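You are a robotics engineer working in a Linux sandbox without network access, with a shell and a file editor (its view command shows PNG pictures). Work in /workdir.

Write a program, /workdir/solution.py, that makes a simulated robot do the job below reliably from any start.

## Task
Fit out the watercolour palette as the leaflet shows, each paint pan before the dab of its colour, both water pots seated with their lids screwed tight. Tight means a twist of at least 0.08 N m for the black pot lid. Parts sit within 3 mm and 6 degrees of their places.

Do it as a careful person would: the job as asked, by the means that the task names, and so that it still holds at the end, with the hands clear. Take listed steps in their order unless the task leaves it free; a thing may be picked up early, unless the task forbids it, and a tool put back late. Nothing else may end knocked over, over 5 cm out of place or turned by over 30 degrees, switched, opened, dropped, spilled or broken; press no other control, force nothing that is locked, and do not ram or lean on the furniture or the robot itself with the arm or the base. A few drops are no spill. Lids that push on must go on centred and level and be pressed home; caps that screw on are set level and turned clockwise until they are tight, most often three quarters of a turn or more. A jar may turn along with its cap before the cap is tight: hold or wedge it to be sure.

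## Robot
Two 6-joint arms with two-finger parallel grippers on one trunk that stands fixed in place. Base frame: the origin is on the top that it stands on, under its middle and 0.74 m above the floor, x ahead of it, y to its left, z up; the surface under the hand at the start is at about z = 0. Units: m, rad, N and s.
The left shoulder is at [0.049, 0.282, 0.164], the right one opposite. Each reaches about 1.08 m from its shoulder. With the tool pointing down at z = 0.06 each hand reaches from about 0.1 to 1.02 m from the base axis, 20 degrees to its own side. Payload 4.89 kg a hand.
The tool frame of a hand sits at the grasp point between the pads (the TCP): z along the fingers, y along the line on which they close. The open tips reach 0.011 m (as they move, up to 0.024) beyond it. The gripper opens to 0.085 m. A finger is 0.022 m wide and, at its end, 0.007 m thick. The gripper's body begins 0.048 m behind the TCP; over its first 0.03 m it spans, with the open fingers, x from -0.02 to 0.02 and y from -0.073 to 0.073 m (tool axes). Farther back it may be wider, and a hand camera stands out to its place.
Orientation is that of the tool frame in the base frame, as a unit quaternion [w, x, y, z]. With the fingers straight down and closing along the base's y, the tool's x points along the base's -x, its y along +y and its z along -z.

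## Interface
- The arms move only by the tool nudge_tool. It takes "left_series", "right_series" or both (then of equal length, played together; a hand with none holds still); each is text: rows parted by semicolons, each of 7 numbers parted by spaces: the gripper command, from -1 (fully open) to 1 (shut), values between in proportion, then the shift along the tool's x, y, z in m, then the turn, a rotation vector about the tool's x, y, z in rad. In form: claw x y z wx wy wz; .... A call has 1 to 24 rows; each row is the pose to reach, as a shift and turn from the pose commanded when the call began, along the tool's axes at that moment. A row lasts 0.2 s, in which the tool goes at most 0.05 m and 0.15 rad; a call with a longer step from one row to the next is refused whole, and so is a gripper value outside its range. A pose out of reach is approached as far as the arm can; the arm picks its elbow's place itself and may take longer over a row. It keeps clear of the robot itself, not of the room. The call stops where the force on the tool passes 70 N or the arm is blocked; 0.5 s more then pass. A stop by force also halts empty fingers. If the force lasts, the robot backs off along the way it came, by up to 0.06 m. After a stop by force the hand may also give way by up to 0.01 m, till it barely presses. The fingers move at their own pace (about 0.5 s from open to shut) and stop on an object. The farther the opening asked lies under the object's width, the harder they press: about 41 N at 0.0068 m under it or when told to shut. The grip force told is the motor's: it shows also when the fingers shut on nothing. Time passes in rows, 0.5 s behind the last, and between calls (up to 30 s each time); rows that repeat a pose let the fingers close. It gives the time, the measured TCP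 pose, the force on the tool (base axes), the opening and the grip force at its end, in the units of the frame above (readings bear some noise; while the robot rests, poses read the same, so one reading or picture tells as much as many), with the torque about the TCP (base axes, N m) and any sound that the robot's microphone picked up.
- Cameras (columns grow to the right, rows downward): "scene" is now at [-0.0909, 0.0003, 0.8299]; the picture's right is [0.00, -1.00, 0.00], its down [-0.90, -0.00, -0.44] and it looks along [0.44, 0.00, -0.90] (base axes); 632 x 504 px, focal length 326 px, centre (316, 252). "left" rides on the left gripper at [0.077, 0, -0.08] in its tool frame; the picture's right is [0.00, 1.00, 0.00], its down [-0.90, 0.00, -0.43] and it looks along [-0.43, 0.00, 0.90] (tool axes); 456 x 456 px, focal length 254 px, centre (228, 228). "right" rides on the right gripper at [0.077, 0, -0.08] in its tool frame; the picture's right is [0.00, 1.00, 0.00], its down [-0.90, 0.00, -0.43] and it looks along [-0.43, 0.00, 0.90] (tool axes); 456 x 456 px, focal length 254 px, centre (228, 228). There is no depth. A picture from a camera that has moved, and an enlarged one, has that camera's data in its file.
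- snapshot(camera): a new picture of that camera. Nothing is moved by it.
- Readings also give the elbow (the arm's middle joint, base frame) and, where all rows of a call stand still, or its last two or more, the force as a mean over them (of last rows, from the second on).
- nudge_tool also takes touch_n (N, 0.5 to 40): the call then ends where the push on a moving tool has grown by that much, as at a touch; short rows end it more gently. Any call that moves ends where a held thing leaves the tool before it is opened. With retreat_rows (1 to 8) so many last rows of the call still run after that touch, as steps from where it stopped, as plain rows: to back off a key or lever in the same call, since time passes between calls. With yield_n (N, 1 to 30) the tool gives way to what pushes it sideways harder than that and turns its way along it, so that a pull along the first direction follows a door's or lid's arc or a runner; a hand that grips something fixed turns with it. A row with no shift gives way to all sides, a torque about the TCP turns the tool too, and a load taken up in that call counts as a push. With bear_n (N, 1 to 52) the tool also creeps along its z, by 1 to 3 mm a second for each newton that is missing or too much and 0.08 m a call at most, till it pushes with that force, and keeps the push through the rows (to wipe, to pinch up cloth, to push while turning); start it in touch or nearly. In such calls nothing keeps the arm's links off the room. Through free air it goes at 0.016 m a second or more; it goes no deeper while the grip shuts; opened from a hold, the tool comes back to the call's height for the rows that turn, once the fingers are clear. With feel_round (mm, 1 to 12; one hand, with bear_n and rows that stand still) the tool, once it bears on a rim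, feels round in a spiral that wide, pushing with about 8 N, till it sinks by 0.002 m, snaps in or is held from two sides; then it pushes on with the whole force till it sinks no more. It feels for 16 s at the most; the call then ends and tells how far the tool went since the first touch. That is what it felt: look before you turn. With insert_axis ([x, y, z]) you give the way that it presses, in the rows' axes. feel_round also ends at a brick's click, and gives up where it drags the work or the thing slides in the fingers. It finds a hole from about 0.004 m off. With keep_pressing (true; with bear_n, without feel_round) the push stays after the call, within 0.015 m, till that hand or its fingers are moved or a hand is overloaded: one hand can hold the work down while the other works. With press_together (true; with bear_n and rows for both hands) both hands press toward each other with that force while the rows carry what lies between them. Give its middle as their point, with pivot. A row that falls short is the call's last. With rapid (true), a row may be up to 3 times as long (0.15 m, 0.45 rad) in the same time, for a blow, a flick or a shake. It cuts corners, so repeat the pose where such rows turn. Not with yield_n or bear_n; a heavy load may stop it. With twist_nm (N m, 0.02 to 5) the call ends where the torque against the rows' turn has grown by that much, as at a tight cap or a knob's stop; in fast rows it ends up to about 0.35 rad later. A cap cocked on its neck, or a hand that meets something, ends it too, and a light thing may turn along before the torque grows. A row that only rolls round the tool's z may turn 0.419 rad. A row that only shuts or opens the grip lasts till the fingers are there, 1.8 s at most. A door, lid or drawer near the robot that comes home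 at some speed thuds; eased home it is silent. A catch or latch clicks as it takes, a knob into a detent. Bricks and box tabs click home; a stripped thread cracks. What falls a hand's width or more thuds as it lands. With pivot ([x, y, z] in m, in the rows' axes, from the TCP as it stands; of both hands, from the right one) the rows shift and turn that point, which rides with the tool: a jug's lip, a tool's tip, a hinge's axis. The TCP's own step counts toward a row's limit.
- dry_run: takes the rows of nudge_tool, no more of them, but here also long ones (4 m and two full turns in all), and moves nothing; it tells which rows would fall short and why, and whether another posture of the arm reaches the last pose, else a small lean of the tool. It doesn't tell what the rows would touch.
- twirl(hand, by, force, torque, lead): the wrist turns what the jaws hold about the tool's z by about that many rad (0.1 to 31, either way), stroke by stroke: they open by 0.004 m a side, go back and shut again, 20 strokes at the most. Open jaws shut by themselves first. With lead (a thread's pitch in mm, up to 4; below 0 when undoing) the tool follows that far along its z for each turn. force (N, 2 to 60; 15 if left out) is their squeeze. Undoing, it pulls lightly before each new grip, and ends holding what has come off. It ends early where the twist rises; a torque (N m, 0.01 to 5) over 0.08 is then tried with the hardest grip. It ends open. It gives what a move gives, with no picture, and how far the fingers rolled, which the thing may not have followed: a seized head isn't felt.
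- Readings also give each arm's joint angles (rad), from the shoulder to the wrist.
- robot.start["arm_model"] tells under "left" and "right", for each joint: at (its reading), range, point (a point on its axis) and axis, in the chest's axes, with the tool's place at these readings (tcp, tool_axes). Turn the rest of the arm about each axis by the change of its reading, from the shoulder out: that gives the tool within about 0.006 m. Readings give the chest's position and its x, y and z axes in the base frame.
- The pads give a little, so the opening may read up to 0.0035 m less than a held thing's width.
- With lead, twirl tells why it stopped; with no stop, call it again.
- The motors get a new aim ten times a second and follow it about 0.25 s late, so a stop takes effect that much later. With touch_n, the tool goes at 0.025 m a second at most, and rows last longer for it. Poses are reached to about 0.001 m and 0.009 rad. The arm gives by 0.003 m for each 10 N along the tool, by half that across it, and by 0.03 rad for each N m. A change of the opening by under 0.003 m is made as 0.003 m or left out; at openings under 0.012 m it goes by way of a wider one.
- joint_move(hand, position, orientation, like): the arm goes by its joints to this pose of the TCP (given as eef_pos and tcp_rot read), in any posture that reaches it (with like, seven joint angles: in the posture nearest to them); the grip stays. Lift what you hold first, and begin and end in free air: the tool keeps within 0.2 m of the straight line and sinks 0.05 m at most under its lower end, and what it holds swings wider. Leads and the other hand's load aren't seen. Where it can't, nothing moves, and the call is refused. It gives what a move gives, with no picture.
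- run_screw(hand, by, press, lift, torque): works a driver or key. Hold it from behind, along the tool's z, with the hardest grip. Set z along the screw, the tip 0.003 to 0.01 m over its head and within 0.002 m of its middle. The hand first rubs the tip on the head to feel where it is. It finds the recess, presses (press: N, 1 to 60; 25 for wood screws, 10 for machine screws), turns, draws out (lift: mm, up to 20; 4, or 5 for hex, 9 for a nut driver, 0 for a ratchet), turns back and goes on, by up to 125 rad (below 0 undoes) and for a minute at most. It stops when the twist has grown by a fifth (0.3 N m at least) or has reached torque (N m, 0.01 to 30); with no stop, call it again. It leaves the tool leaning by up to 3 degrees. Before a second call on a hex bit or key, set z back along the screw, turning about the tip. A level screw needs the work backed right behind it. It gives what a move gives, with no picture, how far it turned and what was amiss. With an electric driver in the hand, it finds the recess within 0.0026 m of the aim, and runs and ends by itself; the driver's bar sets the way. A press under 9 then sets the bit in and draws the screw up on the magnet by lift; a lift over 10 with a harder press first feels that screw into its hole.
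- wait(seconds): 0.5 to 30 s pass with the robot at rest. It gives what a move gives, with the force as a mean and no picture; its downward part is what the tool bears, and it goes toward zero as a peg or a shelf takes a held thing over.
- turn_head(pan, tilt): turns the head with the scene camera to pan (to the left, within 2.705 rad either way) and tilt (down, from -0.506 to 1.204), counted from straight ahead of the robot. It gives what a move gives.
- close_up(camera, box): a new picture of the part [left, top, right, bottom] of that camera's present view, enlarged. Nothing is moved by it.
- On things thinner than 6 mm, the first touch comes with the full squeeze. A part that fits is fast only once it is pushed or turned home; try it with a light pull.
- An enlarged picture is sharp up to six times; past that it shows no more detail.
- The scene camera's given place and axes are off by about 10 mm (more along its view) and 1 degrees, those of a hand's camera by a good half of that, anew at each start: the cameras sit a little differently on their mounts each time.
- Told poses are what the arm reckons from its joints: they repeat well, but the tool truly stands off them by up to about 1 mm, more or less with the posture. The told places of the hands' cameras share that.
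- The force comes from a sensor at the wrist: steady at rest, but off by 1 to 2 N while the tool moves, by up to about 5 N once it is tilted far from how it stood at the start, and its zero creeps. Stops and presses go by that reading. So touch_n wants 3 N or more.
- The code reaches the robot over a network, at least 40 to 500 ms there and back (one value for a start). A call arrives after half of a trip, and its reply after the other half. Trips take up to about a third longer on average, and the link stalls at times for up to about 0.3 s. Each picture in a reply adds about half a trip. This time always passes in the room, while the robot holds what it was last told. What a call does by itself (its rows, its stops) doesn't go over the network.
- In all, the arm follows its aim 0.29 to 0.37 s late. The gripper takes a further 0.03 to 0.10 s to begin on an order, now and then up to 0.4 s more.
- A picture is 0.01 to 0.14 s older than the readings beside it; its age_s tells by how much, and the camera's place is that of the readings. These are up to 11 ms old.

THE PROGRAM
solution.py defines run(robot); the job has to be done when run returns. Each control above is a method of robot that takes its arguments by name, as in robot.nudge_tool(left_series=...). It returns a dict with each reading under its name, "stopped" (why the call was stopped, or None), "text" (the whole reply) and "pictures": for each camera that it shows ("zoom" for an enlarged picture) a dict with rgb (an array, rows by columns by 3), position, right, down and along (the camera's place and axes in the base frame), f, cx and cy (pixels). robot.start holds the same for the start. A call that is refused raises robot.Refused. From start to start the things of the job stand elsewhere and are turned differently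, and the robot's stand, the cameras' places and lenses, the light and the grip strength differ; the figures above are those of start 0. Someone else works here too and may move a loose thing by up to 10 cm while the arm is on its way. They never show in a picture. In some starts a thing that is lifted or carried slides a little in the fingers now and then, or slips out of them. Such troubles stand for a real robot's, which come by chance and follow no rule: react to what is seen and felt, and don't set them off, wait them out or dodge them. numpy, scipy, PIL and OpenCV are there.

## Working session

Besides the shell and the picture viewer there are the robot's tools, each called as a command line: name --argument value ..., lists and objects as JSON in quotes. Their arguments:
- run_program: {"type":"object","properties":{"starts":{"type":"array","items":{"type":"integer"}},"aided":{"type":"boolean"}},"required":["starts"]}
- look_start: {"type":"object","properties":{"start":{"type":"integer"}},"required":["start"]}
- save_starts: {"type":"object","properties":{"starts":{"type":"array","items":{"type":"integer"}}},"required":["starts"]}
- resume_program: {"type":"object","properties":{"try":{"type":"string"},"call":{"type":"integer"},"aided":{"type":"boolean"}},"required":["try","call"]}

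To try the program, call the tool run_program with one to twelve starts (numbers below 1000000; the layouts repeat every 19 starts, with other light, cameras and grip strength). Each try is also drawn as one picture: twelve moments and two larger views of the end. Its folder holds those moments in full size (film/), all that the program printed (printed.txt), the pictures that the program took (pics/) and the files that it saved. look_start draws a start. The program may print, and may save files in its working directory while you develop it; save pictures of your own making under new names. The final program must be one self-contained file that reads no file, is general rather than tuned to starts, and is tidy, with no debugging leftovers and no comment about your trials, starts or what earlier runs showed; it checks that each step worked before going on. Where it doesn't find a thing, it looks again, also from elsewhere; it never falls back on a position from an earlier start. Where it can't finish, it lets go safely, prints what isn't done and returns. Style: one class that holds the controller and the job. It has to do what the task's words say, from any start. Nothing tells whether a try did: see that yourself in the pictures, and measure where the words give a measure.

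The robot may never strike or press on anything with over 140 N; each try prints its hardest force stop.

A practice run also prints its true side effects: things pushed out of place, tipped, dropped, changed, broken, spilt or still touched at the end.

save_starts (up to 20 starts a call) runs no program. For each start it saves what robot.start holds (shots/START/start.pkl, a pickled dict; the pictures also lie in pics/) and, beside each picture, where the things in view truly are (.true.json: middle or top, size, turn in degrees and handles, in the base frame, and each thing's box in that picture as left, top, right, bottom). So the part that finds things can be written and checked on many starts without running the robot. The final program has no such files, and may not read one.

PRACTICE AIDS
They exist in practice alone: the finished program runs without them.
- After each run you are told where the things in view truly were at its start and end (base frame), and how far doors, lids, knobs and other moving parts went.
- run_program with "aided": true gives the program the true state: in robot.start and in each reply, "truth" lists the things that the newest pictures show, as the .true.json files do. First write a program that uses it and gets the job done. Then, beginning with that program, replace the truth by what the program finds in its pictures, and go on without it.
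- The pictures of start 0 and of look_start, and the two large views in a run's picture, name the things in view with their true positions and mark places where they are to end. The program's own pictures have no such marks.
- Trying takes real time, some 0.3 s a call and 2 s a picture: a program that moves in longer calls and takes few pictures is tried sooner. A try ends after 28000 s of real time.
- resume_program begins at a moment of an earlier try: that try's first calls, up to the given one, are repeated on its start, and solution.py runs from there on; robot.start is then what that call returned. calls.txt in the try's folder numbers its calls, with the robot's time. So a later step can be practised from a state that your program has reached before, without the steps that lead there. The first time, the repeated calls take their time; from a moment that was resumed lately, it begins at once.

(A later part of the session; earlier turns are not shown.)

```bash
cd /workdir; cat src/40_detect.py src/45_stock.py
```

```text
    # ------------------------------------------------------------ finding the parts

    def over_palette(self, points):
        return (np.abs(carry(inverse(self.palette), points)[..., :2]) < np.array(PALETTE_SIZE) / 2).all(-1)

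    def showing(self, kind, pose):
        """A part's model but for the edges that are sunk in the palette."""
        points = carry(pose, self.models[kind][:, :3])
        return self.models[kind][(points[:, 2] > PALETTE_TOP - 0.002) | ~self.over_palette(points)]

    @staticmethod
    def aligned(kind, pose, reference):
        """Among the poses of a part that look the same, the one that is turned least from the reference."""
        if kind in ("pan", "pot"):
            spins = [pose @ frame(NONE, turn(quarters * np.pi / 2 * Z)) for quarters in range(0, 4, 2 if kind == "pan" else 1)]
            return min(spins, key=lambda spin: gap(spin, reference)[1])
        axis = 0 if kind == "brush" else 2
        return frame(pose[:3, 3], turn(swing(reference[:3, axis], pose[:3, axis])) @ reference[:3, :3])

    def near(self, kind, pose, place, leeway=1.0):
        """Whether a part at a pose counts as sitting in a place."""
        distance, angle = gap(self.aligned(kind, pose, place), place)
        return distance < SEAT_SHIFT * leeway and angle < SEAT_TURN * leeway

    def busy_spots(self, views, middle, radius):
        """The places around a point where the views show edges that run more ways than one."""
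        xs, ys = middle[0] + span(radius, 0.002), middle[1] + span(radius, 0.002)
        points = grid(xs, ys, [0.02]).reshape(len(xs), len(ys), 3)
        total, seen = 0, 0
        for view in views:
            scale = view.focal / np.linalg.norm(middle - view.pose[:3, 3])
            field = self.edge_field(view, 0.0002 * scale)
            field = np.dstack([field, np.maximum(np.linalg.norm(field, axis=2) - 0.1, 0)])
            pixels = self.project(view, points)
            field = cv2.GaussianBlur(sample(cv2.GaussianBlur(field, (0, 0), 0.001 * scale), pixels), (0, 0), 6)
            clear = sample(view.clear, pixels)
            total, seen = total + clear * (field[..., 2] - 0.6 * np.linalg.norm(field[..., :2], axis=2)), seen + clear
        bustle = total / np.maximum(seen, 1)
        peaks = (bustle == cv2.dilate(bustle, np.ones((7, 7)))) & (bustle > 0.015)
        return points[peaks][np.argsort(-bustle[peaks])] * (1, 1, 0)

    @staticmethod
    def attitudes(kind, upright):
        """Rotations that a part may be found in: upright, or else leaning, on its side or overturned."""
        def spins(degrees, step):
            return [turn(angle * Z) for angle in np.radians(np.arange(0, degrees, step))]

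        if kind == "brush":
            return spins(360, 5) if upright else [spin @ turn(tilt * Y) for spin in spins(360, 6) for tilt in (-0.15, 0.15)]
        own = {"pan": spins(180, 15), "pot": spins(90, 15)}.get(kind, [np.eye(3)])
        if upright:
            return own
        leaning = [turn(0.42 * spin[:, 0]) @ other for spin in spins(360, 45) for other in own]
        lying = [spin @ turn(np.pi / 2 * axis) for spin in spins(360, 15) for axis in ((X, Y) if kind == "pan" else (X,))]
        return leaning + lying + [turn(np.pi * X) @ other for other in own]

    def colour_at(self, view, points, normal):
        """The median colour of points on a face, or None where the view doesn't show it."""
        pixels = self.project(view, points)[None]
        seen = sample(view.clear, pixels)[0] > 0.99
        if seen.sum() < 0.3 * len(points) or unit(view.pose[:3, 3] - points.mean(0)) @ normal < 0.2:
            return None
        return np.median(sample(view.image, pixels)[0][seen], axis=0) + 2

    def tint(self, views, pose, paint, white):
        """A paint's colour against the white beside it, from the view with the least sheen."""
        pairs = [[self.colour_at(view, carry(pose, points), pose[:3, 2]) for points in (paint, white)] for view in views]
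        tints = [colour / reference for colour, reference in pairs if colour is not None and reference is not None]
        return min(tints, key=np.sum, default=None)

    def pan_tint(self, pose, views):
        rim = edge_rectangle(0.0075 * Z, SIZE["pan"][:2] - 0.001, 0.002)[:, :3]
        return self.tint(views, pose, grid(span(0.006, 0.002), span(0.01, 0.002), [0.007]), rim)

    def paint_side_up(self, pose, views):
        """A pan's pose or that pose turned over, whichever has its top where the paint is."""
        both = [pose, pose @ frame(NONE, turn(np.pi * Y))]
        tints = [self.pan_tint(pose, views) for pose in both]
        return both[np.argmin([0.85 if tint is None else tint.min() for tint in tints])]

    def hue(self, pose, views):
        """The shares of red, green and blue in the middle of a part, and its brightness against its surroundings."""
        colours, shades = [], []
        for view in views:
            ray = unit(view.pose[:3, 3] - pose[:3, 3])
            colour = self.colour_at(view, carry(pose, grid(span(0.012, 0.002), span(0.002, 0.002), span(0.002, 0.002))), ray)
            around = self.colour_at(view, pose[:3, 3] + edge_oval(NONE, 0.035, 24)[:, :3], ray)
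            if colour is not None and around is not None:
                colours.append(colour / colour.sum())
                shades.append(colour.sum() / around.sum())
        return (np.mean(colours, axis=0), min(shades)) if colours else (np.full(3, np.nan), np.nan)

    def judged(self, kind, pose, views):
        """A sighting: how much speaks for a part at a pose, and its colour where that matters."""
        support = self.support(self.showing(kind, pose), pose, views, 0.0008)
        (red, green, blue), shade = self.hue(pose, views)
        tint = self.pan_tint(pose, views) if kind == "pan" else None
        sighting = SimpleNamespace(kind=kind, pose=pose, tint=tint if pose[2, 2] > 0.7 else None, doubts=0,
                                   colour=("red" if red > blue else "blue") if kind == "brush" else None,
                                   agreement=support.sum() / max(len(support), 25),
                                   evidence=(support - 0.45).sum() / len(self.models[kind]) / len(views))
        looks_right = {"pan": tint is None or tint.min() < 0.85,
                       "brush": max(red, blue) > 0.42 and green < 0.33 and min(red, blue) < 0.27,
                       "pot": max(red, green, blue) < 0.41,
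                       "dish": max(red, green, blue) < 0.43 and shade > 0.75,
                       "lid": max(red, green, blue) < 0.43 and shade < 0.85}
        if not looks_right[kind]:
            sighting.evidence = min(sighting.evidence, 0)
        if kind != "pan" and kind != "brush" and pose[2, 2] < -0.5:
            sighting.evidence *= 0.85
        return sighting

    def best_guess(self, kind, spot, upright, views, ground):
        """The best sighting of a part that rests near a spot."""
        model, outline, reach = self.models[kind], self.outline(kind), 0.036 if kind == "brush" else 0.018
        cells = self.cells(spot + grid(span(0.024, 0.006), span(0.024, 0.006), [0]))
        levels = [level for level in (0, MAT_TOP, PALETTE_TOP) if np.isclose(ground[cells[:, 0], cells[:, 1]], level, atol=0.002).any()]
        if kind == "brush":
            levels += [level + REST_FLOOR for level in levels]
        shifts = grid(span(reach, 0.003), span(reach, 0.003), levels or [0])
        poses = [frame(spot - (outline @ rotation[2]).min() * Z, rotation) for rotation in self.attitudes(kind, upright)]
        poses = self.search(model[::2], poses, shifts, views, 0.0012)[:2 if upright else 6]
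        if kind == "brush":
            poses += [poses[0] @ frame(way * X, turn(np.pi * Z)) for way in (-0.038, -0.02, -0.008)]
        leeway = [0.005, 0.005, 0.002, 0.1, 0.1, 0.2]
        poses = [self.fit(model, pose, views, (0.003, 0.002), leeway) for pose in poses]
        if kind == "pan":
            poses = [self.paint_side_up(pose, views) for pose in poses]
        poses = [self.fit(self.showing(kind, pose), pose, views, (0.0015, 0.001), leeway) for pose in poses]
        if kind == "brush":
            poses = [self.aligned(kind, pose, self.levelled(pose, 0)) for pose in poses]
        return max((self.judged(kind, pose, views) for pose in poses), key=lambda sighting: sighting.evidence)

    @staticmethod
    def distance_to(part, point):
        """How far a point lies from a part's core, seen from above."""
        core = max(SIZE[part.kind][0] - SIZE[part.kind][1], 0) / 2
        offset = (point - part.pose[:3, 3]) * (1, 1, 0)
        return np.linalg.norm((offset - part.pose[:3, 0] * np.clip(offset @ part.pose[:3, 0], -core, core))[:2])

    def overlap(self, first, second):
        room = 0.4 * (SIZE[first.kind][:2].min() + SIZE[second.kind][:2].min())
        return min(self.distance_to(first, second.pose[:3, 3]), self.distance_to(second, first.pose[:3, 3])) < room

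    def find_parts(self, views, middle, radius, wanted):
        """Sightings of parts around a point, but for the known ones. Wanted counts them by kind."""
        ground, known, found, doubtful = self.height_map([]), self.parts, [], []

        def missing():
            return [kind for kind, count in wanted.items() if sum(part.kind == kind for part in found) < count]

        def accept(sighting):
            if sighting.kind in missing() and not any(self.overlap(sighting, part) for part in known + found):
                found.append(sighting)

        for upright, tries in ((True, 40), (False, 24)):
            rest = self.without(views, known + found)
            for spot, kind in itertools.product(self.busy_spots(rest, middle, radius)[:tries], wanted):
                if kind in missing() and all(self.distance_to(part, spot) > 0.5 * SIZE[part.kind][1] for part in known + found):
                    sighting = self.best_guess(kind, spot, upright, rest, ground)
                    if sighting.agreement > 0.8 and sighting.evidence > (0.22 if upright else 0.16):
                        accept(sighting)
                    elif sighting.evidence > 0.11 and all(gap(sighting.pose, pose)[0] > 0.005 for pose in self.phantoms):
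                        doubtful.append(sighting)
        for sighting in sorted(doubtful, key=lambda sighting: -sighting.evidence):
            accept(sighting)
        return found

    # -------------------------------------------------------------- taking stock

    def look_around(self, hand, target, radius):
        """Views of the surroundings of a point from three sides, and from other sides each time."""
        height, views = 0.15 + 1.15 * radius, []
        region = target + edge_oval(NONE, radius, 24)[:, :3]
        spin = turn(0.7 * sum(np.linalg.norm(earlier - target) < 0.05 for earlier in self.surveyed) * Z)
        self.surveyed.append(target)
        for ahead, aside in ((-0.1, -0.42), (0.4, -0.05), (0.05, 0.3), (0.35, -0.4), (0.35, 0.3), (0.0, -0.7), (0.6, 0.0), (0.0, 0.0)):
            eye = target + height * spin @ (ahead, SIDE[hand] * aside, 1)
            if len(views) < 3 and self.go(hand, self.look_from(hand, eye, target), FULL_OPENING):
                self.settle(hand)
                views.append(self.hide_fingers(self.photo(hand, region, 2)))
        return views

    def missing(self):
        """How many parts of each kind there should be besides the ones known."""
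        counts = {kind: count - sum(part.kind == kind for part in self.parts) for kind, count in self.stock.items()}
        return {kind: count for kind, count in counts.items() if count > 0}

    def slot_of(self, part):
        return next((slot for slot in self.slots if slot.part is part), None)

    def forget(self, part):
        self.parts = self.others(part)
        if self.slot_of(part):
            self.slot_of(part).part = None

    def confirm(self, part, views):
        """Checks that a part is still where it was, and forgets it if it isn't."""
        slot = self.slot_of(part)
        if slot and any(other.base is slot and other.part for other in self.slots):
            return
        nearby = [other for other in self.others(part) if self.distance_to(other, part.pose[:3, 3]) < 0.1 and not self.overlap(part, other)]
        views, model = self.without(views, nearby), self.showing(part.kind, part.pose)
        pose = self.fit(model, part.pose, views, (0.002, 0.0015, 0.001), [0.005, 0.005, 0.002, 0.05, 0.05, 0.1])
        support = self.support(model, pose, views, 0.0008)
        if len(support) < 25:
            return
        if support.mean() < (0.4 if slot else 0.55):
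            self.forget(part)
        elif not slot:
            part.pose = self.aligned(part.kind, pose, part.pose)
        elif support.mean() > 0.7 and not self.near(part.kind, pose, self.place_of(slot), 1.25):
            slot.part, part.pose = None, pose

    def take_stock(self, views, middle, radius, kinds):
        """Brings the list of parts up to date around a point."""
        for part in list(self.parts):
            if np.linalg.norm((part.pose[:3, 3] - middle)[:2]) < radius:
                self.confirm(part, views)
        wanted = {kind: count for kind, count in self.missing().items() if kind in kinds}
        for part in self.find_parts(views, middle, radius, wanted):
            self.parts.append(part)
            if part.kind == "brush" and not self.over_palette(part.pose[:3, 3]) and part.pose[2, 3] > MAT_TOP + 0.01:
                self.cradles.append(self.levelled(part.pose, MAT_TOP))

    def survey_mat(self, hand, kinds):
        """Finds a mat more exactly, and the parts on and around it."""
        views = self.look_around(hand, self.mats[hand][:3, 3], 0.215)
        if len(views) < 2:
            return
        mat, score = self.find_flat("mat", self.mats[hand][:3, 3], (0.05, 0.05), span(0.5, 0.035), views)
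        if score > 0.4:
            for view in views:
                view.pose = mat @ inverse(self.fit(self.models["mat"], mat, [view], (0.003, 0.002, 0.0015, 0.001), LEVEL)) @ view.pose
            self.mats[hand] = mat
        self.take_stock(views, self.mats[hand][:3, 3], 0.22, kinds)

    def survey(self, point, radius):
        """Takes stock around a point, with the hand on its side."""
        middle = point * (1, 1, 0) + MAT_TOP * Z
        hand = min(SIDE, key=lambda hand: 0.1 * self.parked[hand] - SIDE[hand] * (middle[1] - 0.03))
        views = self.look_around(hand, middle, radius)
        if len(views) > 1:
            self.follow_palette(hand, self.without(views, self.parts))
            self.take_stock(views, middle, radius, STOCK)

    def survey_about(self, part):
        """Takes stock as far around a part's last place as it may have been moved."""
        self.survey(part.pose[:3, 3], 0.115 + SIZE[part.kind][0] / 2)

    def search_table(self, kind):
        """Looks for the missing parts of a kind: where it looked last, on the mats and then everywhere."""
        spots = [self.surveyed[-1], "left", "right", self.palette[:3, 3]] + list(grid([0.22, 0.48], [0.5, 0.2, -0.2, -0.5], [0]))
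        for spot in spots:
            if kind not in self.missing():
                return
            if isinstance(spot, str):
                self.survey_mat(spot, STOCK)
            else:
                self.survey(spot, 0.2)
        self.stock[kind] -= self.missing().get(kind, 0)
```

```bash
cd /workdir; cat src/50_plan.py src/70_job.py
```

```text
    # ----------------------------------------------------------------- planning

    def possible_grips(self, kind):
        """Ways to hold a part, in sets of equal width: tool poses in the part's frame, and their flaws."""
        half = SIZE[kind] / 2
        if kind == "pan":
            axes, core = [(Y, 0), (X, 0.4), (Z, 0.8)], grid(*(span(0.9 * extent, 0.0015) for extent in half))
        elif kind == "pot":
            axes, core = [(Y, 0), (X, 0)], grid(span(0.01, 0.002), span(0.01, 0.002), np.arange(-0.016, 0.007, 0.0015))
        elif kind == "brush":
            axes, core = [(turn(roll * X) @ Y, 0) for roll in span(0.5, 0.25)], grid(span(0.008, 0.002), [0], span(0.004, 0.001))
        else:
            axes, core = [(turn(yaw * Z) @ Y, 0) for yaw in np.radians(range(0, 180, 15))], grid([0], [0], span(half[2], 0.0005))
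            axes += [(Z, 1.0)] if kind == "lid" else []
        sets, asides = {}, (0, -0.005, 0.005, -0.0085, 0.0085, -0.012, 0.012) if kind == "pan" else (0, -0.005, 0.005)
        for (axis, flaw), way in itertools.product(axes, (1, -1)):
            width = 2 * half[1] if kind in ("lid", "dish", "brush") and axis[2] < 0.9 else 2 * half @ axis
            first = unit(np.cross(np.cross(Z, axis), axis)) if axis[2] < 0.9 else X
            for pitch in np.radians(range(-50, 51, 10) if kind == "brush" else range(-180, 180, 10)):
                approach = turn(pitch * axis) @ first
                rotation = np.c_[np.cross(way * axis, approach), way * axis, approach]
                local = core @ rotation
                for aside, depth in itertools.product(asides, GRIP_DEPTHS[kind]):
                    cover = np.mean((np.abs(local[:, 0] - aside) < 0.0095) & (local[:, 2] < depth))
                    if cover > (0.3 if abs(aside) < 0.006 else 0.15):
                        grip = frame(rotation @ (aside, 0, depth - self.tip_length(width)), rotation)
                        sets.setdefault(round(width, 4), []).append((grip, flaw + 2 * (1 - cover) + 20 * abs(aside)))
        return [SimpleNamespace(width=width, poses=np.array([grip for grip, _ in grips]), flaws=np.array([flaw for _, flaw in grips]))
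                for width, grips in sets.items()]

    def surroundings(self, parts):
        """Height maps widened by the margins that the fingers and the hand need, and by ampler ones."""
        heights = self.height_map(parts)
        return [self.widened(heights, margin) for margin in (0.002, 0.004, 0.010)]

    def hardship(self, hand, tools, width, surroundings):
        """For each tool pose, how awkward it is to hold something of a width there; infinite where it can't be done."""
        tight, medium, ample = surroundings
        cost = np.full(len(tools), np.inf)
        lean = np.arccos(np.clip(-tools[:, 2, 2], -1, 1))
        raised = tools.copy()
        raised[:, 2, 3] += HOVER
        index = np.flatnonzero((lean < 1.2) & self.posture(hand, tools).fine & self.posture(hand, raised).fine)
        fingers, body = (np.vstack(points) for points in zip(self.hand_points(width), self.hand_points(width + GRIP_PLAY)))
        for heights, points, least in ((tight, fingers, 0.0012), (medium, body, 0.003)):
            index = index[self.headroom(heights, tools[index], points) > least]
        cost[index] = (lean[index] ** 2 + 0.02 * self.posture(hand, tools[index]).roll ** 2
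                       + 0.6 * (self.headroom(medium, tools[index], fingers) < 0.0012)
                       + 0.5 * (self.headroom(ample, tools[index], body) < 0.008))
        return cost

    def shunned(self, hand, tools):
        """Which of the tool poses resemble one that the arm has failed to get to."""
        like = np.zeros(len(tools), bool)
        for other, pose in self.failures:
            if other == hand:
                near = np.linalg.norm(tools[:, :3, 3] - pose[:3, 3], axis=1) < 0.02
                like |= near & ((tools[:, :3, :3] * pose[:3, :3]).sum((1, 2)) > 1 + 2 * np.cos(0.2))
        return like

    def takings(self, hand, kind, pose, surroundings):
        """The grips by which a hand can take a part at a pose, with their costs."""
        sets = []
        for grips in self.grips[kind]:
            tools = pose @ grips.poses
            costs = grips.flaws + 0.5 * self.hardship(hand, tools, grips.width, surroundings)
            usable = np.isfinite(costs) & ~self.shunned(hand, tools)
            sets.append(SimpleNamespace(width=grips.width, poses=grips.poses[usable], costs=costs[usable]))
        return sets

    def best_move(self, hand, takings, goals, surroundings, most_lean):
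        """The best way to bring a part to one of the goals without changing the grip, or None."""
        best = None
        for grips, goal in itertools.product(takings, goals):
            tools = goal @ grips.poses
            index = np.flatnonzero((-tools[:, 2, 2] > np.cos(most_lean)) & (grips.costs < (best.cost if best else np.inf)))
            index = index[~self.shunned(hand, tools[index])]
            costs = grips.costs[index] + self.hardship(hand, tools[index], grips.width, surroundings)
            if costs.min(initial=np.inf) < (best.cost if best else np.inf):
                best = SimpleNamespace(hand=hand, goal=goal, grip=grips.poses[index[costs.argmin()]], width=grips.width,
                                       cost=costs.min(), slot=None)
        return best

    def place_of(self, slot):
        """The pose that a part has when it sits in a slot."""
        return self.palette @ slot.place

    def landing_of(self, slot):
        """The pose in which a part is set into a slot: a lid rests higher until it is screwed down."""
        return shifted(self.place_of(slot), THREAD_TRAVEL * slot.loose * Z)

    def free_spots(self, part, near):
        """A few level places on or by the mats with room around them, the best first."""
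        heights = self.height_map(self.others(part))
        room = 0.5 * np.linalg.norm(SIZE[part.kind][:2]) + 0.008
        level = self.widened(heights, room) + self.widened(-heights, room) < 0.001
        free = cv2.distanceTransform((heights < MAT_TOP + 0.001).astype(np.uint8), cv2.DIST_L2, 3) * MAP_CELL
        spots = np.vstack([carry(mat, grid(span(0.18, 0.01), span(0.18, 0.01), [0])) for mat in self.mats.values()])
        rows, columns = self.cells(spots).T
        spots[:, 2] = heights[rows, columns]
        reach = np.min([np.linalg.norm((spots - ARM_BASE * (1, side, 1))[:, :2], axis=1) for side in SIDE.values()], axis=0)
        merit = np.minimum(free[rows, columns], 0.08) - 0.1 * np.linalg.norm(spots - near, axis=1) - np.maximum(0.3 - reach, 0)
        merit[~level[rows, columns] | (spots[:, 2] > MAT_TOP + 0.001)] = -np.inf
        chosen = []
        while len(chosen) < 5 and np.isfinite(merit.max()):
            chosen.append(spots[merit.argmax()])
            merit[np.linalg.norm(spots - chosen[-1], axis=1) < 0.07] = -np.inf
        return chosen

    def standing(self, kind, spot, rotation):
        """The pose of a part that touches the level of a spot."""
        return frame(spot - (self.outline(kind) @ rotation[2]).min() * Z, rotation)

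    def come_to_rest(self, kind, pose):
        """The pose that a part takes when it is let go, upright if it leans only a little."""
        if pose[2, 2] < 0.7:
            return pose
        spot = np.r_[pose[:2, 3], carry(pose, self.outline(kind))[:, 2].min()]
        return self.standing(kind, spot, turn(swing(pose[:3, 2], Z)) @ pose[:3, :3])

    def stages(self, kind, spot, tilt):
        """Poses in which a part can be set down at a spot, at any yaw and tilted either way."""
        tilts = [tilt * way * axis for way in (1, -1) for axis in ((X, Y) if kind == "pan" else (Y,))] if tilt else [NONE]
        return [self.standing(kind, spot, turn(yaw * Z) @ turn(tilt)) for yaw in np.radians(range(0, 360, 30)) for tilt in tilts]

    def plan(self, part, slot):
        """The next move that brings a part nearer its slot: into it, or to where it can be taken better."""
        kind, load = part.kind, self.load
        hands = ["left", "right"] if kind == "pan" else ["right", "left"]
        around = self.surroundings(self.others(part))
        at_slot = self.surroundings(self.others(part, slot.base and slot.base.part))
        count = {"pan": 2, "pot": 4, "brush": 1}.get(kind, 12)
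        goals = [self.landing_of(slot) @ frame(NONE, turn(2 * np.pi * k / count * Z)) for k in range(count)]
        ready = part.pose[2, 2] > 0.7 and (kind != "pan" or part.tint is not None) and not (load and load.setbacks > 2)
        tilts = [0, 0.3, 0.55] * int(part.pose[2, 2] > -0.7) + [np.pi / 2] * int(part.pose[2, 2] < 0.7)

        def into_slot(hand, takings):
            return self.best_move(hand, takings, goals, at_slot, 0.7 if kind == "brush" else 0.45)

        for hand in [load.hand] if load else hands:
            if load:
                takings = [SimpleNamespace(width=load.width, poses=load.grip[None], costs=np.zeros(1))]
            else:
                takings = self.takings(hand, kind, part.pose, around)
            move = ready and into_slot(hand, takings)
            if move:
                move.slot = slot
                return move
            for tilt, spot in itertools.product(tilts, self.free_spots(part, part.pose[:3, 3])):
                moves = [self.best_move(hand, takings, [stage], around, 1.15) for stage in self.stages(kind, spot, tilt)]
                for move in sorted(filter(None, moves), key=lambda move: move.cost)[:3]:
                    rest = self.come_to_rest(kind, move.goal)
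                    if rest[2, 2] < 0.7 or any(into_slot(other, self.takings(other, kind, rest, around)) for other in hands):
                        return move
        return None

    # ------------------------------------------------------------------ the job

    def part_for(self, slot):
        """The loose part that belongs in a slot, or first of all a pan whose paint has yet to be seen."""
        loose = [part for part in self.parts if part.kind == slot.kind and part.colour == slot.colour and not self.slot_of(part)]
        if slot.kind != "pan" or not loose:
            return min(loose, key=lambda part: gap(part.pose, self.place_of(slot))[0], default=None)
        unseen = [part for part in loose if part.tint is None]
        if unseen and slot.tries < MOST_TRIES - 4:
            return unseen[0]
        empty = [other for other in self.slots if other.kind == "pan" and not other.part]
        costs = [[1 if part.tint is None else np.sum((part.tint - other.tint) ** 2) for part in loose] for other in empty]
        return next((loose[column] for row, column in zip(*linear_sum_assignment(costs)) if empty[row] is slot), None)

    def advance(self, slot):
        """Takes the next step toward filling a slot."""
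        if slot.kind in self.missing():
            self.search_table(slot.kind)
        part = self.load.part if self.load else self.part_for(slot)
        if part is None:
            slot.tries = MOST_TRIES
            return
        if not self.load and self.near(part.kind, part.pose, self.landing_of(slot), 1.5 if part.kind == "lid" else 1):
            if not slot.loose or self.screw(part, slot):
                part.pose = self.aligned(part.kind, self.place_of(slot), part.pose)
                slot.part, slot.loose, self.failures = part, False, []
                return
        move = self.plan(part, slot)
        if move and (self.load or self.pick(part, move)):
            self.put(move)
        elif not move and self.load:
            self.let_go()
        elif not move:
            self.failures = []
            self.survey_about(part)

    def next_slot(self):
        """The first slot in the leaflet's order that is still to be filled."""
        return next((slot for slot in self.slots
                     if not slot.part and slot.tries < MOST_TRIES and (not slot.base or slot.base.part)), None)

    def work(self):
        if not any(self.find_furnishings(pan, tilt) for pan, tilt in ((0, 1.1), (0.15, 1.0), (-0.15, 1.2))):
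            self.slots = []
            return
        self.survey_mat("right", ("pot", "lid", "dish", "brush"))
        self.survey_mat("left", ("pan",))
        while self.next_slot():
            while slot := self.next_slot():
                slot.tries += 1
                self.advance(slot)
                if self.load and slot.tries >= MOST_TRIES:
                    self.let_go()
            self.survey(self.palette[:3, 3], 0.18)

    def finish(self):
        """Takes the hands clear and tells how far the job got."""
        if self.load:
            self.let_go()
        if not self.slots:
            print("Not done: the palette was not found.")
            return
        for hand in SIDE:
            if not self.parked[hand] and not self.park(hand):
                self.rise(hand)
        undone = [slot.name for slot in self.slots if not slot.part]
        print(f"Not done: {', '.join(undone)}." if undone else "The palette is fitted out.")


def run(robot):
    job = PaletteJob(robot)
    try:
        job.work()
    except robot.Refused as refusal:
        print(f"The robot refused a call: {refusal}")
    job.finish()
```

```bash
cd /workdir; cat src/60_handle.py; cat dev/rec.py dev/x2.py dev/build.sh
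```

```text
    # ----------------------------------------------------------------- handling

    @staticmethod
    def straight(start, end, step):
        """Rows along a short straight way."""
        turning = turn_vector(end[:3, :3] @ start[:3, :3].T)
        count = int(max(np.linalg.norm((end - start)[:3, 3]) / step, np.linalg.norm(turning) / 0.12)) + 1
        shares = np.arange(1, count + 1) / count
        return [frame(start[:3, 3] + share * (end - start)[:3, 3], turn(share * turning) @ start[:3, :3]) for share in shares]

    @staticmethod
    def upward(tool):
        """The steepest way up that keeps between the fingers what is between them."""
        return unit(Z - tool[:3, 1] * tool[2, 1])

    def rise(self, hand):
        start = self.aim[hand]
        clear = shifted(start, 0.012 * self.upward(start))
        self.play(hand, self.straight(start, clear, 0.007) + self.straight(clear, shifted(start, HOVER * self.upward(start)), 0.018))

    def descend(self, hand, goal, up):
        """Goes over a pose and down to it, or to a touch. Returns how far short of the pose it ended."""
        above = shifted(goal, max((self.aim[hand] - goal)[:3, 3] @ up, 0) * up)
        self.play(hand, self.straight(self.aim[hand], above, 0.02) + self.straight(above, goal, 0.005), touch_n=5)
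        return (self.measured(hand) - goal)[:3, 3] @ up

    def set_fingers(self, hand, opening):
        self.play(hand, [self.aim[hand]] * 2, max(opening, 0))

    def holds(self, hand, width):
        return width - 0.004 < self.reading[f"{hand}_gripper_width"] < width + 0.002

    def close_view(self, hand, kind, pose, margin):
        """An enlarged picture of a part and a margin around it."""
        return self.photo(hand, carry(pose, grid([-1, 1], [-1, 1], [-1, 1]) * (SIZE[kind] / 2 + margin)))

    def look_again(self, hand, part):
        """Checks from close by that a part is about where it was, and notes where exactly."""
        self.settle(hand)
        kind, reach = part.kind, 0.012
        views, model = [self.hide_fingers(self.close_view(hand, kind, part.pose, reach))], self.showing(kind, part.pose)
        yaws = [0] if kind in ("lid", "dish") and part.pose[2, 2] > 0.99 else span(0.3, 0.1)
        guesses = [frame(part.pose[:3, 3], turn(yaw * Z) @ part.pose[:3, :3]) for yaw in yaws]
        guesses = self.search(model[::2], guesses, grid(span(reach, 0.0015), span(reach, 0.0015), [0]), views, 0.001)
        poses = [self.fit(model, pose, views, (0.002, 0.0015, 0.001, 0.0006), [0.005, 0.005, 0.0005, 0.015, 0.015, 0.2])
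                 for pose in [part.pose] + guesses[:2]]
        best = max((self.judged(kind, pose, views) for pose in poses), key=lambda sighting: sighting.evidence)
        if best.agreement < 0.6 or best.evidence < 0.08:
            return False
        part.pose = self.aligned(kind, best.pose, part.pose)
        if part.tint is None:
            part.tint = best.tint
        return True

    def pick(self, part, move):
        """Takes a part as planned. Returns whether the hand holds it; if not, what is known of it is brought up to date."""
        hand, planned, tint = move.hand, part.pose @ move.grip, part.tint
        if not self.go(hand, shifted(planned, HOVER * self.upward(planned)), move.width + GRIP_PLAY):
            self.failures.append((hand, planned))
            return False
        if not self.look_again(hand, part) and part.doubts < 2:
            part.doubts += 1
            self.survey_about(part)
            return False
        tool = part.pose @ move.grip
        if np.any(np.greater(gap(tool, planned), (0.004, 0.1))) or part.tint is not tint:
            return False
        if self.descend(hand, tool, self.upward(tool)) < 0.003:
            self.set_fingers(hand, move.width - SQUEEZE)
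            if self.holds(hand, move.width):
                self.load = SimpleNamespace(hand=hand, part=part, grip=move.grip, width=move.width, setbacks=0)
                self.rise(hand)
                return self.still_held()
            self.set_fingers(hand, move.width + GRIP_PLAY)
        self.rise(hand)
        self.failures.append((hand, tool))
        self.phantoms.append(part.pose)
        self.forget(part)
        self.survey_about(part)
        return False

    def still_held(self):
        """Whether the hand still holds its load. If it has slipped out, looks where it went."""
        load = self.load
        if self.holds(load.hand, load.width):
            return True
        self.settle(load.hand)
        if self.reading[f"{load.hand}_gripper_width"] > max(load.width - SQUEEZE, 0) + 0.003:
            self.let_go()
        else:
            load.part.pose, self.load = self.aim[load.hand] @ inverse(load.grip), None
            self.forget(load.part)
            self.survey_about(load.part)
        return False

    def look_in_hand(self):
        """Measures how the held part sits between the fingers. Returns whether it could."""
        load, kind = self.load, self.load.part.kind
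        view = self.close_view(load.hand, kind, self.aim[load.hand] @ inverse(load.grip), 0.01)
        view.opening = load.width + 0.004
        views, model, axes = [self.hide_fingers(view)], self.models[kind], view.tool[:3, :3]
        expected = view.tool @ inverse(load.grip)
        guesses = [frame(expected[:3, 3], turn(pitch * axes[:, 1]) @ expected[:3, :3]) for pitch in span(0.48, 0.06)]
        guesses = self.search(model[::2], guesses, grid(span(0.01, 0.001), [0], span(0.01, 0.001)) @ axes.T, views, 0.0007)
        leeway = [0.003, 0.001, 0.002, 0.015, 0.08, 0.015]
        poses = [self.fit(model, pose, views, (0.0015, 0.001, 0.0006, 0.0004), leeway, axes) for pose in [expected] + guesses[:3]]
        scores = [self.agreement(model, pose, views, 0.0004) + 0.04 * (pose is poses[0]) for pose in poses]
        if max(scores) < 0.45:
            return False
        load.grip = inverse(self.aligned(kind, poses[np.argmax(scores)], expected)) @ view.tool
        return True

    def look_at_palette(self):
        """Measures the palette's pose from where the loaded hand stands. Returns whether it was about where it was thought."""
        hand, part = self.load.hand, self.load.part
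        view = self.hide_fingers(self.photo(hand))
        held = SimpleNamespace(kind=part.kind, pose=view.tool @ inverse(self.load.grip))
        return self.follow_palette(hand, self.without([view], self.others(part) + [held]))

    def press_in(self, hand, tool):
        """Lowers the load to where it bears. Returns whether that is as deep as the pose."""
        if self.descend(hand, shifted(tool, 0.013 * Z), Z) > 0.003:
            return False
        self.settle(hand)
        goal, height = shifted(tool, -0.003 * Z), np.inf
        for _ in range(3):
            before, height = height, self.descend(hand, goal, Z) - 0.003
            if height < 0.0003 or before - height < 0.0003:
                break
            goal = frame((*self.aim[hand][:2, 3], goal[2, 3]), self.aim[hand][:3, :3])
        return height < 0.0022

    def release(self):
        """Opens the fingers and takes the hand up. Returns the pose that the part was let go in."""
        hand, pose = self.load.hand, self.measured(self.load.hand) @ inverse(self.load.grip)
        self.load = None
        self.set_fingers(hand, self.reading[f"{hand}_gripper_width"] + GRIP_PLAY)
        self.rise(hand)
        return pose

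    def put(self, move):
        """Brings the load to the goal of a move and checks how it sits. After a setback it is still held."""
        load, part, palette = self.load, self.load.part, self.palette
        hand, bottom = load.hand, carry(move.goal, self.outline(part.kind))[:, 2].min()
        there = self.go(hand, shifted(move.goal @ load.grip, max(TALLEST_PART + 0.008 - bottom, 0.022) * Z))
        if not self.still_held():
            return
        load.setbacks += 1
        if not there:
            self.failures.append((hand, move.goal @ load.grip))
            return
        self.settle(hand)
        before = load.grip
        self.look_in_hand()
        if move.slot and not self.look_at_palette():
            return
        if np.any(np.greater(gap(load.grip, before), (0.005, 0.12))) and load.setbacks < 3:
            return
        goal = self.palette @ inverse(palette) @ move.goal if move.slot else move.goal
        seated = self.press_in(hand, goal @ load.grip)
        if not self.still_held():
            return
        if move.slot and not seated:
            self.rise(hand)
            return
        self.release()
        part.pose, part.doubts = goal if move.slot else self.come_to_rest(part.kind, goal), 0
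        if not self.look_again(hand, part):
            self.forget(part)
            self.survey_about(part)

    def let_go(self):
        """Sets the load down gently, at a free spot if the hand can get there."""
        hand, part = self.load.hand, self.load.part
        for spot in self.free_spots(part, self.aim[hand][:3, 3]):
            if self.go(hand, frame(spot + 0.11 * Z, self.aim[hand][:3, :3])):
                break
        self.descend(hand, shifted(self.aim[hand], -self.aim[hand][2, 3] * Z), Z)
        part.pose = self.release()
        self.forget(part)
        self.survey_about(part)

    # ----------------------------------------------------------------- the lids

    def plan_stroke(self, lid, slot):
        """A hand and the tool pose from which it can best turn a lid through one stroke, or None."""
        around, width = self.surroundings(self.others(lid, slot.base.part)), SIZE["lid"][0]
        position = np.r_[lid.pose[:2, 3], self.landing_of(slot)[2, 3] - GRIP_DEPTHS["lid"][0] + self.tip_length(width)]
        angles = np.arange(0, STROKE + LAST_STEP * LAST_STEPS + 0.2, 0.2)
        for hand in sorted(SIDE, key=self.parked.get):
            starts = [frame(position, turn(yaw * Z) @ DOWN) for yaw in np.radians(range(0, 360, 20))]
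            strokes = [np.array([self.rolled(start, angle) for angle in angles]) for start in starts]
            costs = [self.hardship(hand, stroke, width, around).sum() for stroke in strokes]
            for best in np.argsort(costs)[:6]:
                if np.isfinite(costs[best]) and self.go(hand, shifted(starts[best], HOVER * Z), width + GRIP_PLAY):
                    if self.in_reach(hand, strokes[best], width):
                        return hand, starts[best]
        return None

    @staticmethod
    def rolled(tool, angle):
        return tool @ frame(NONE, turn(angle * Z))

    def tighten(self, hand, zero):
        """Turns on in small steps while the twist rises. Returns whether it rose far enough."""
        for step in range(LAST_STEPS):
            self.play(hand, [self.rolled(self.aim[hand], LAST_STEP)] * 2)
            twist = self.reading[f"{hand}_ft_torque"][2] - zero
            if twist > TIGHT_TWIST:
                return True
            if step > 2 and twist < 0.035:
                break
        return False

    def screw(self, lid, slot):
        """Screws down a lid that rests on its pot. Returns whether it is down and tight; if not, it is left loose."""
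        found = self.plan_stroke(lid, slot)
        if not found:
            return False
        (hand, start), width = found, SIZE["lid"][0]
        self.settle(hand)
        first, tight = start[2, 3], False
        for _ in range(int(1.6 * THREAD_TRAVEL / THREAD_PITCH * 2 * np.pi / STROKE) + 1):
            if self.descend(hand, start, Z) > 0.003:
                break
            zero = self.reading[f"{hand}_ft_torque"][2]
            self.set_fingers(hand, width - SQUEEZE)
            if not self.holds(hand, width):
                break
            level = self.measured(hand)[2, 3]
            rows = [self.rolled(self.aim[hand], angle) for angle in np.arange(1, STROKE / STROKE_ROW + 1) * STROKE_ROW]
            stopped = self.play(hand, rows, bear_n=4, twist_nm=0.05)
            self.aim[hand] = self.measured(hand)
            if stopped or self.reading[f"{hand}_ft_torque"][2] - zero > 0.05:
                tight = self.tighten(hand, zero)
            start = shifted(start, (self.measured(hand)[2, 3] - level) * Z)
            if tight:
                break
            self.set_fingers(hand, width + GRIP_PLAY)
            self.play(hand, self.straight(self.measured(hand), shifted(start, 0.001 * Z), 0.01))
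            self.settle(hand)
        done = tight and first - start[2, 3] > THREAD_TRAVEL - 0.002
        if not done and (tight or first - start[2, 3] > 0.001):
            self.unscrew(hand)
        self.set_fingers(hand, width + GRIP_PLAY)
        self.rise(hand)
        return done

    def unscrew(self, hand):
        turns = THREAD_TRAVEL / THREAD_PITCH + 0.2
        self.reading.update(self.robot.twirl(hand=hand, by=-2 * np.pi * turns, force=20, lead=-1000 * THREAD_PITCH))
        self.aim[hand] = self.measured(hand)


# ---- dev recorder
import pickle as _pickle, time as _time
class _Rec:
    def __init__(s, robot):
        s._r = robot; s.start = robot.start; s.Refused = robot.Refused; s.log = []; s.views = []
    def __getattr__(s, name):
        def call(**kw):
            t0 = _time.time()
            try:
                r = getattr(s._r, name)(**kw)
            except s.Refused as e:
                s.log.append((name, kw, 'REFUSED ' + str(e))); print('DBG refused', name, e); raise
            q = dict(r)
            if 'pictures' in q: q['pictures'] = {k: {a: b for a, b in v.items() if a != 'rgb'} for k, v in q['pictures'].items()}
            s.log.append((name, kw, q))
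            return r
        return call
    def save(s, **extra):
        _pickle.dump(dict(start=s.start, log=s.log, dbg=s.views, **extra), open('rec.pkl', 'wb'))


# ---- dev instrumentation
import functools as _ft, traceback as _tb
np.set_printoptions(suppress=True, precision=2, linewidth=220)
_S = SimpleNamespace(views=[], sup=[], depth=0, cpu=_time.process_time())
def _log(job, text):
    print(f"{job.reading['t']:5.0f} #{len(job.robot.log)} {' ' * _S.depth}{text}")
def _keep(job, tag, items):
    for view in _S.views:
        im = np.clip(view.image, 0, 255).astype(np.uint8)
        job.robot.views.append(dict(tag=tag, call=view.call, items=items, rgb=cv2.imencode('.png', im)[1], clear=cv2.imencode('.png', view.clear.astype(np.uint8))[1],
                                    **{k: v for k, v in vars(view).items() if k not in ('image', 'fields', 'clear', 'call')}))
    _S.views = []
def _wrap(name):
    def deco(f):
        orig = getattr(PaletteJob, name)
        setattr(PaletteJob, name, lambda self, *a, **k: f(self, _ft.partial(orig, self), *a, **k))
    return deco
def _d(a, b, axes=np.eye(3)):
    return f"d{(a - b)[:3, 3] @ axes * 1000} r{np.degrees(turn_vector(a[:3, :3] @ b[:3, :3].T) @ axes).round(1)}"
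def _p(part):
    return f"{part.kind}@{(part.pose[:3, 3] * 1000).round().astype(int)} tilt {np.degrees(angle_between(part.pose[:3, 2], Z)):.0f}"
@_wrap('photo')
def _(job, f, *a, **k):
    v = f(*a, **k); v.call = len(job.robot.log); _S.views.append(v); return v
@_wrap('support')
def _(job, f, *a, **k):
    s = f(*a, **k); _S.sup.append((s.sum() / max(len(s), 25), len(s))); return s
@_wrap('find_palette')
def _(job, f, v):
    r = f(v); _log(job, f"find_palette {r[1]:.2f}"); return r
@_wrap('calibrate')
def _(job, f, hand):
    r = f(hand); _log(job, f"calibrate {hand} {len(r)}"); _keep(job, 'cal', [('palette', job.palette)]); return r
@_wrap('take_stock')
def _(job, f, views, middle, radius, kinds):
    before = list(job.parts); t = _time.process_time(); f(views, middle, radius, kinds)
    new = [p for p in job.parts if all(p is not q for q in before)]; gone = [q for q in before if all(p is not q for p in job.parts)]
    _log(job, f"STOCK {middle} r{radius:.2f} views {len(views)} cpu {_time.process_time() - t:.0f} gone {[_p(p) for p in gone]} new {len(new)} " +
         str([f'{_p(p)} ag {p.agreement:.2f} ev {p.evidence:.2f}' for p in new if len(new) < 5 or p.agreement < 0.8 or p.pose[2, 2] < 0.97]) + f" missing {job.missing()}")
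    _keep(job, 'stock', [(p.kind, p.pose) for p in job.parts])
@_wrap('confirm')
def _(job, f, part, views):
    _S.sup = []; p0 = part.pose; slot = job.slot_of(part); f(part, views)
    if _S.sup and (_S.sup[-1][0] < 0.75 or gap(p0, part.pose)[0] > 0.002): _log(job, f"confirm {_p(part)} {slot and slot.name} ag {_S.sup[-1][0]:.2f} n {_S.sup[-1][1]} {_d(part.pose, p0)}")
@_wrap('plan')
def _(job, f, part, slot):
    t = _time.process_time(); m = f(part, slot)
    lean = lambda T: np.degrees(angle_between(-T[:3, 2], Z))
    _log(job, f"PLAN {slot.name} try {slot.tries} {_p(part)} " + (f"{m.hand} cost {m.cost:.2f} w {m.width} lean {lean(part.pose @ m.grip):.0f}/{lean(m.goal @ m.grip):.0f} " + ('' if m.slot else f'STAGE {m.goal[:3, 3]} tilt {np.degrees(angle_between(m.goal[:3, 2], Z)):.0f}') if m else 'NONE') + (f" cpu {_time.process_time() - t:.1f}" if _time.process_time() - t > 1 else ''))
    return m
@_wrap('look_again')
def _(job, f, hand, part):
    _S.sup = []; p0 = part.pose; r = f(hand, part)
    _log(job, f"  again {'' if r else 'FAILED '}ag {max(s[0] for s in _S.sup):.2f} {_d(part.pose, p0)}"); _keep(job, 'again', [(part.kind, part.pose)]); return r
@_wrap('look_in_hand')
def _(job, f):
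    _S.sup = []; g0 = job.load.grip; r = f()
    _log(job, f"  held {'' if r else 'FAILED '}ag {np.array([s[0] for s in _S.sup])} {_d(inverse(job.load.grip), inverse(g0))}")
    _keep(job, 'held', [(job.load.part.kind, _S.views[-1].tool @ inverse(job.load.grip))]); return r
@_wrap('follow_palette')
def _(job, f, hand, views):
    _S.sup = []; p0 = job.palette; r = f(hand, views)
    _log(job, f"  palette {'' if r else 'FAILED '}ag {_S.sup[0][0]:.2f} n {_S.sup[0][1]} {_d(job.palette, p0)}")
    if job.load: _keep(job, 'palette', [('pockets', job.palette)])
    return r
@_wrap('press_in')
def _(job, f, hand, tool):
    f0 = np.array(job.reading[hand + '_force']); n = len(job.robot.log); r = f(hand, tool)
    _log(job, f"  press {'' if r else 'FAILED '}{_d(job.measured(hand), tool)} F {np.array(job.reading[hand + '_force']) - f0} calls {len(job.robot.log) - n}"); return r
@_wrap('play')
def _(job, f, hand, poses, opening=None, **k):
    r = f(hand, poses, opening, **k)
    if r and 'as much as was asked' not in r: _log(job, f"  STOP {r[:150]}")
    extra = [l for l in job.reading['text'].split('\n') if 'sound' in l or 'heard' in l]
    if extra: _log(job, f"  SOUND {extra}")
    return r
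@_wrap('go')
def _(job, f, hand, goal, *a):
    r = f(hand, goal, *a)
    if not r: _log(job, f"  go FAILED {hand} {goal[:3, 3]} {goal[:3, 2]}")
    return r
@_wrap('pick')
def _(job, f, part, move):
    r = f(part, move)
    if not r: _log(job, f"  pick FAILED")
    return r
@_wrap('holds')
def _(job, f, hand, width):
    r = f(hand, width)
    if not r: _log(job, f"  holds FAILED {width} {job.reading[hand + '_gripper_width']} at {job.measured(hand)[:3, 3] * 1000}")
    return r
@_wrap('tighten')
def _(job, f, hand, zero):
    n = len(job.robot.log); r = f(hand, zero)
    _log(job, f"  tighten {r} zero {zero} {[q[hand + '_ft_torque'][2] for _, _, q in job.robot.log[n - 1:]]}"); return r
@_wrap('screw')
def _(job, f, lid, slot):
    n = len(job.robot.log); r = f(lid, slot)
    _log(job, f"  screw {'' if r else 'FAILED '}" + str([(round(q['right_eef_pos'][2] * 1000, 1), q['right_force'], q['right_ft_torque'][2]) for _, kw, q in job.robot.log[n:] if 'bear_n' in kw])); return r

def run(robot):
    rec = _Rec(robot); job = PaletteJob(rec)
    try:
        job.work()
        job.finish()
    except Exception:
        print(_tb.format_exc())
    finally:
        print('cpu', round(_time.process_time() - _S.cpu), 'tries', [s.tries for s in job.slots])
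        rec.save(mats=job.mats, palette=job.palette, leaflet=job.leaflet, correction=job.correction, slots=job.slots, parts=job.parts, cradles=job.cradles)
#!/bin/bash
cd /workdir
if [ "$1" = final ]; then cat src/*.py > solution.py; else cat src/*.py dev/rec.py dev/x2.py $2 > solution.py; fi
python -c "import py_compile; py_compile.compile('solution.py', doraise=True)" && wc -l solution.py
```

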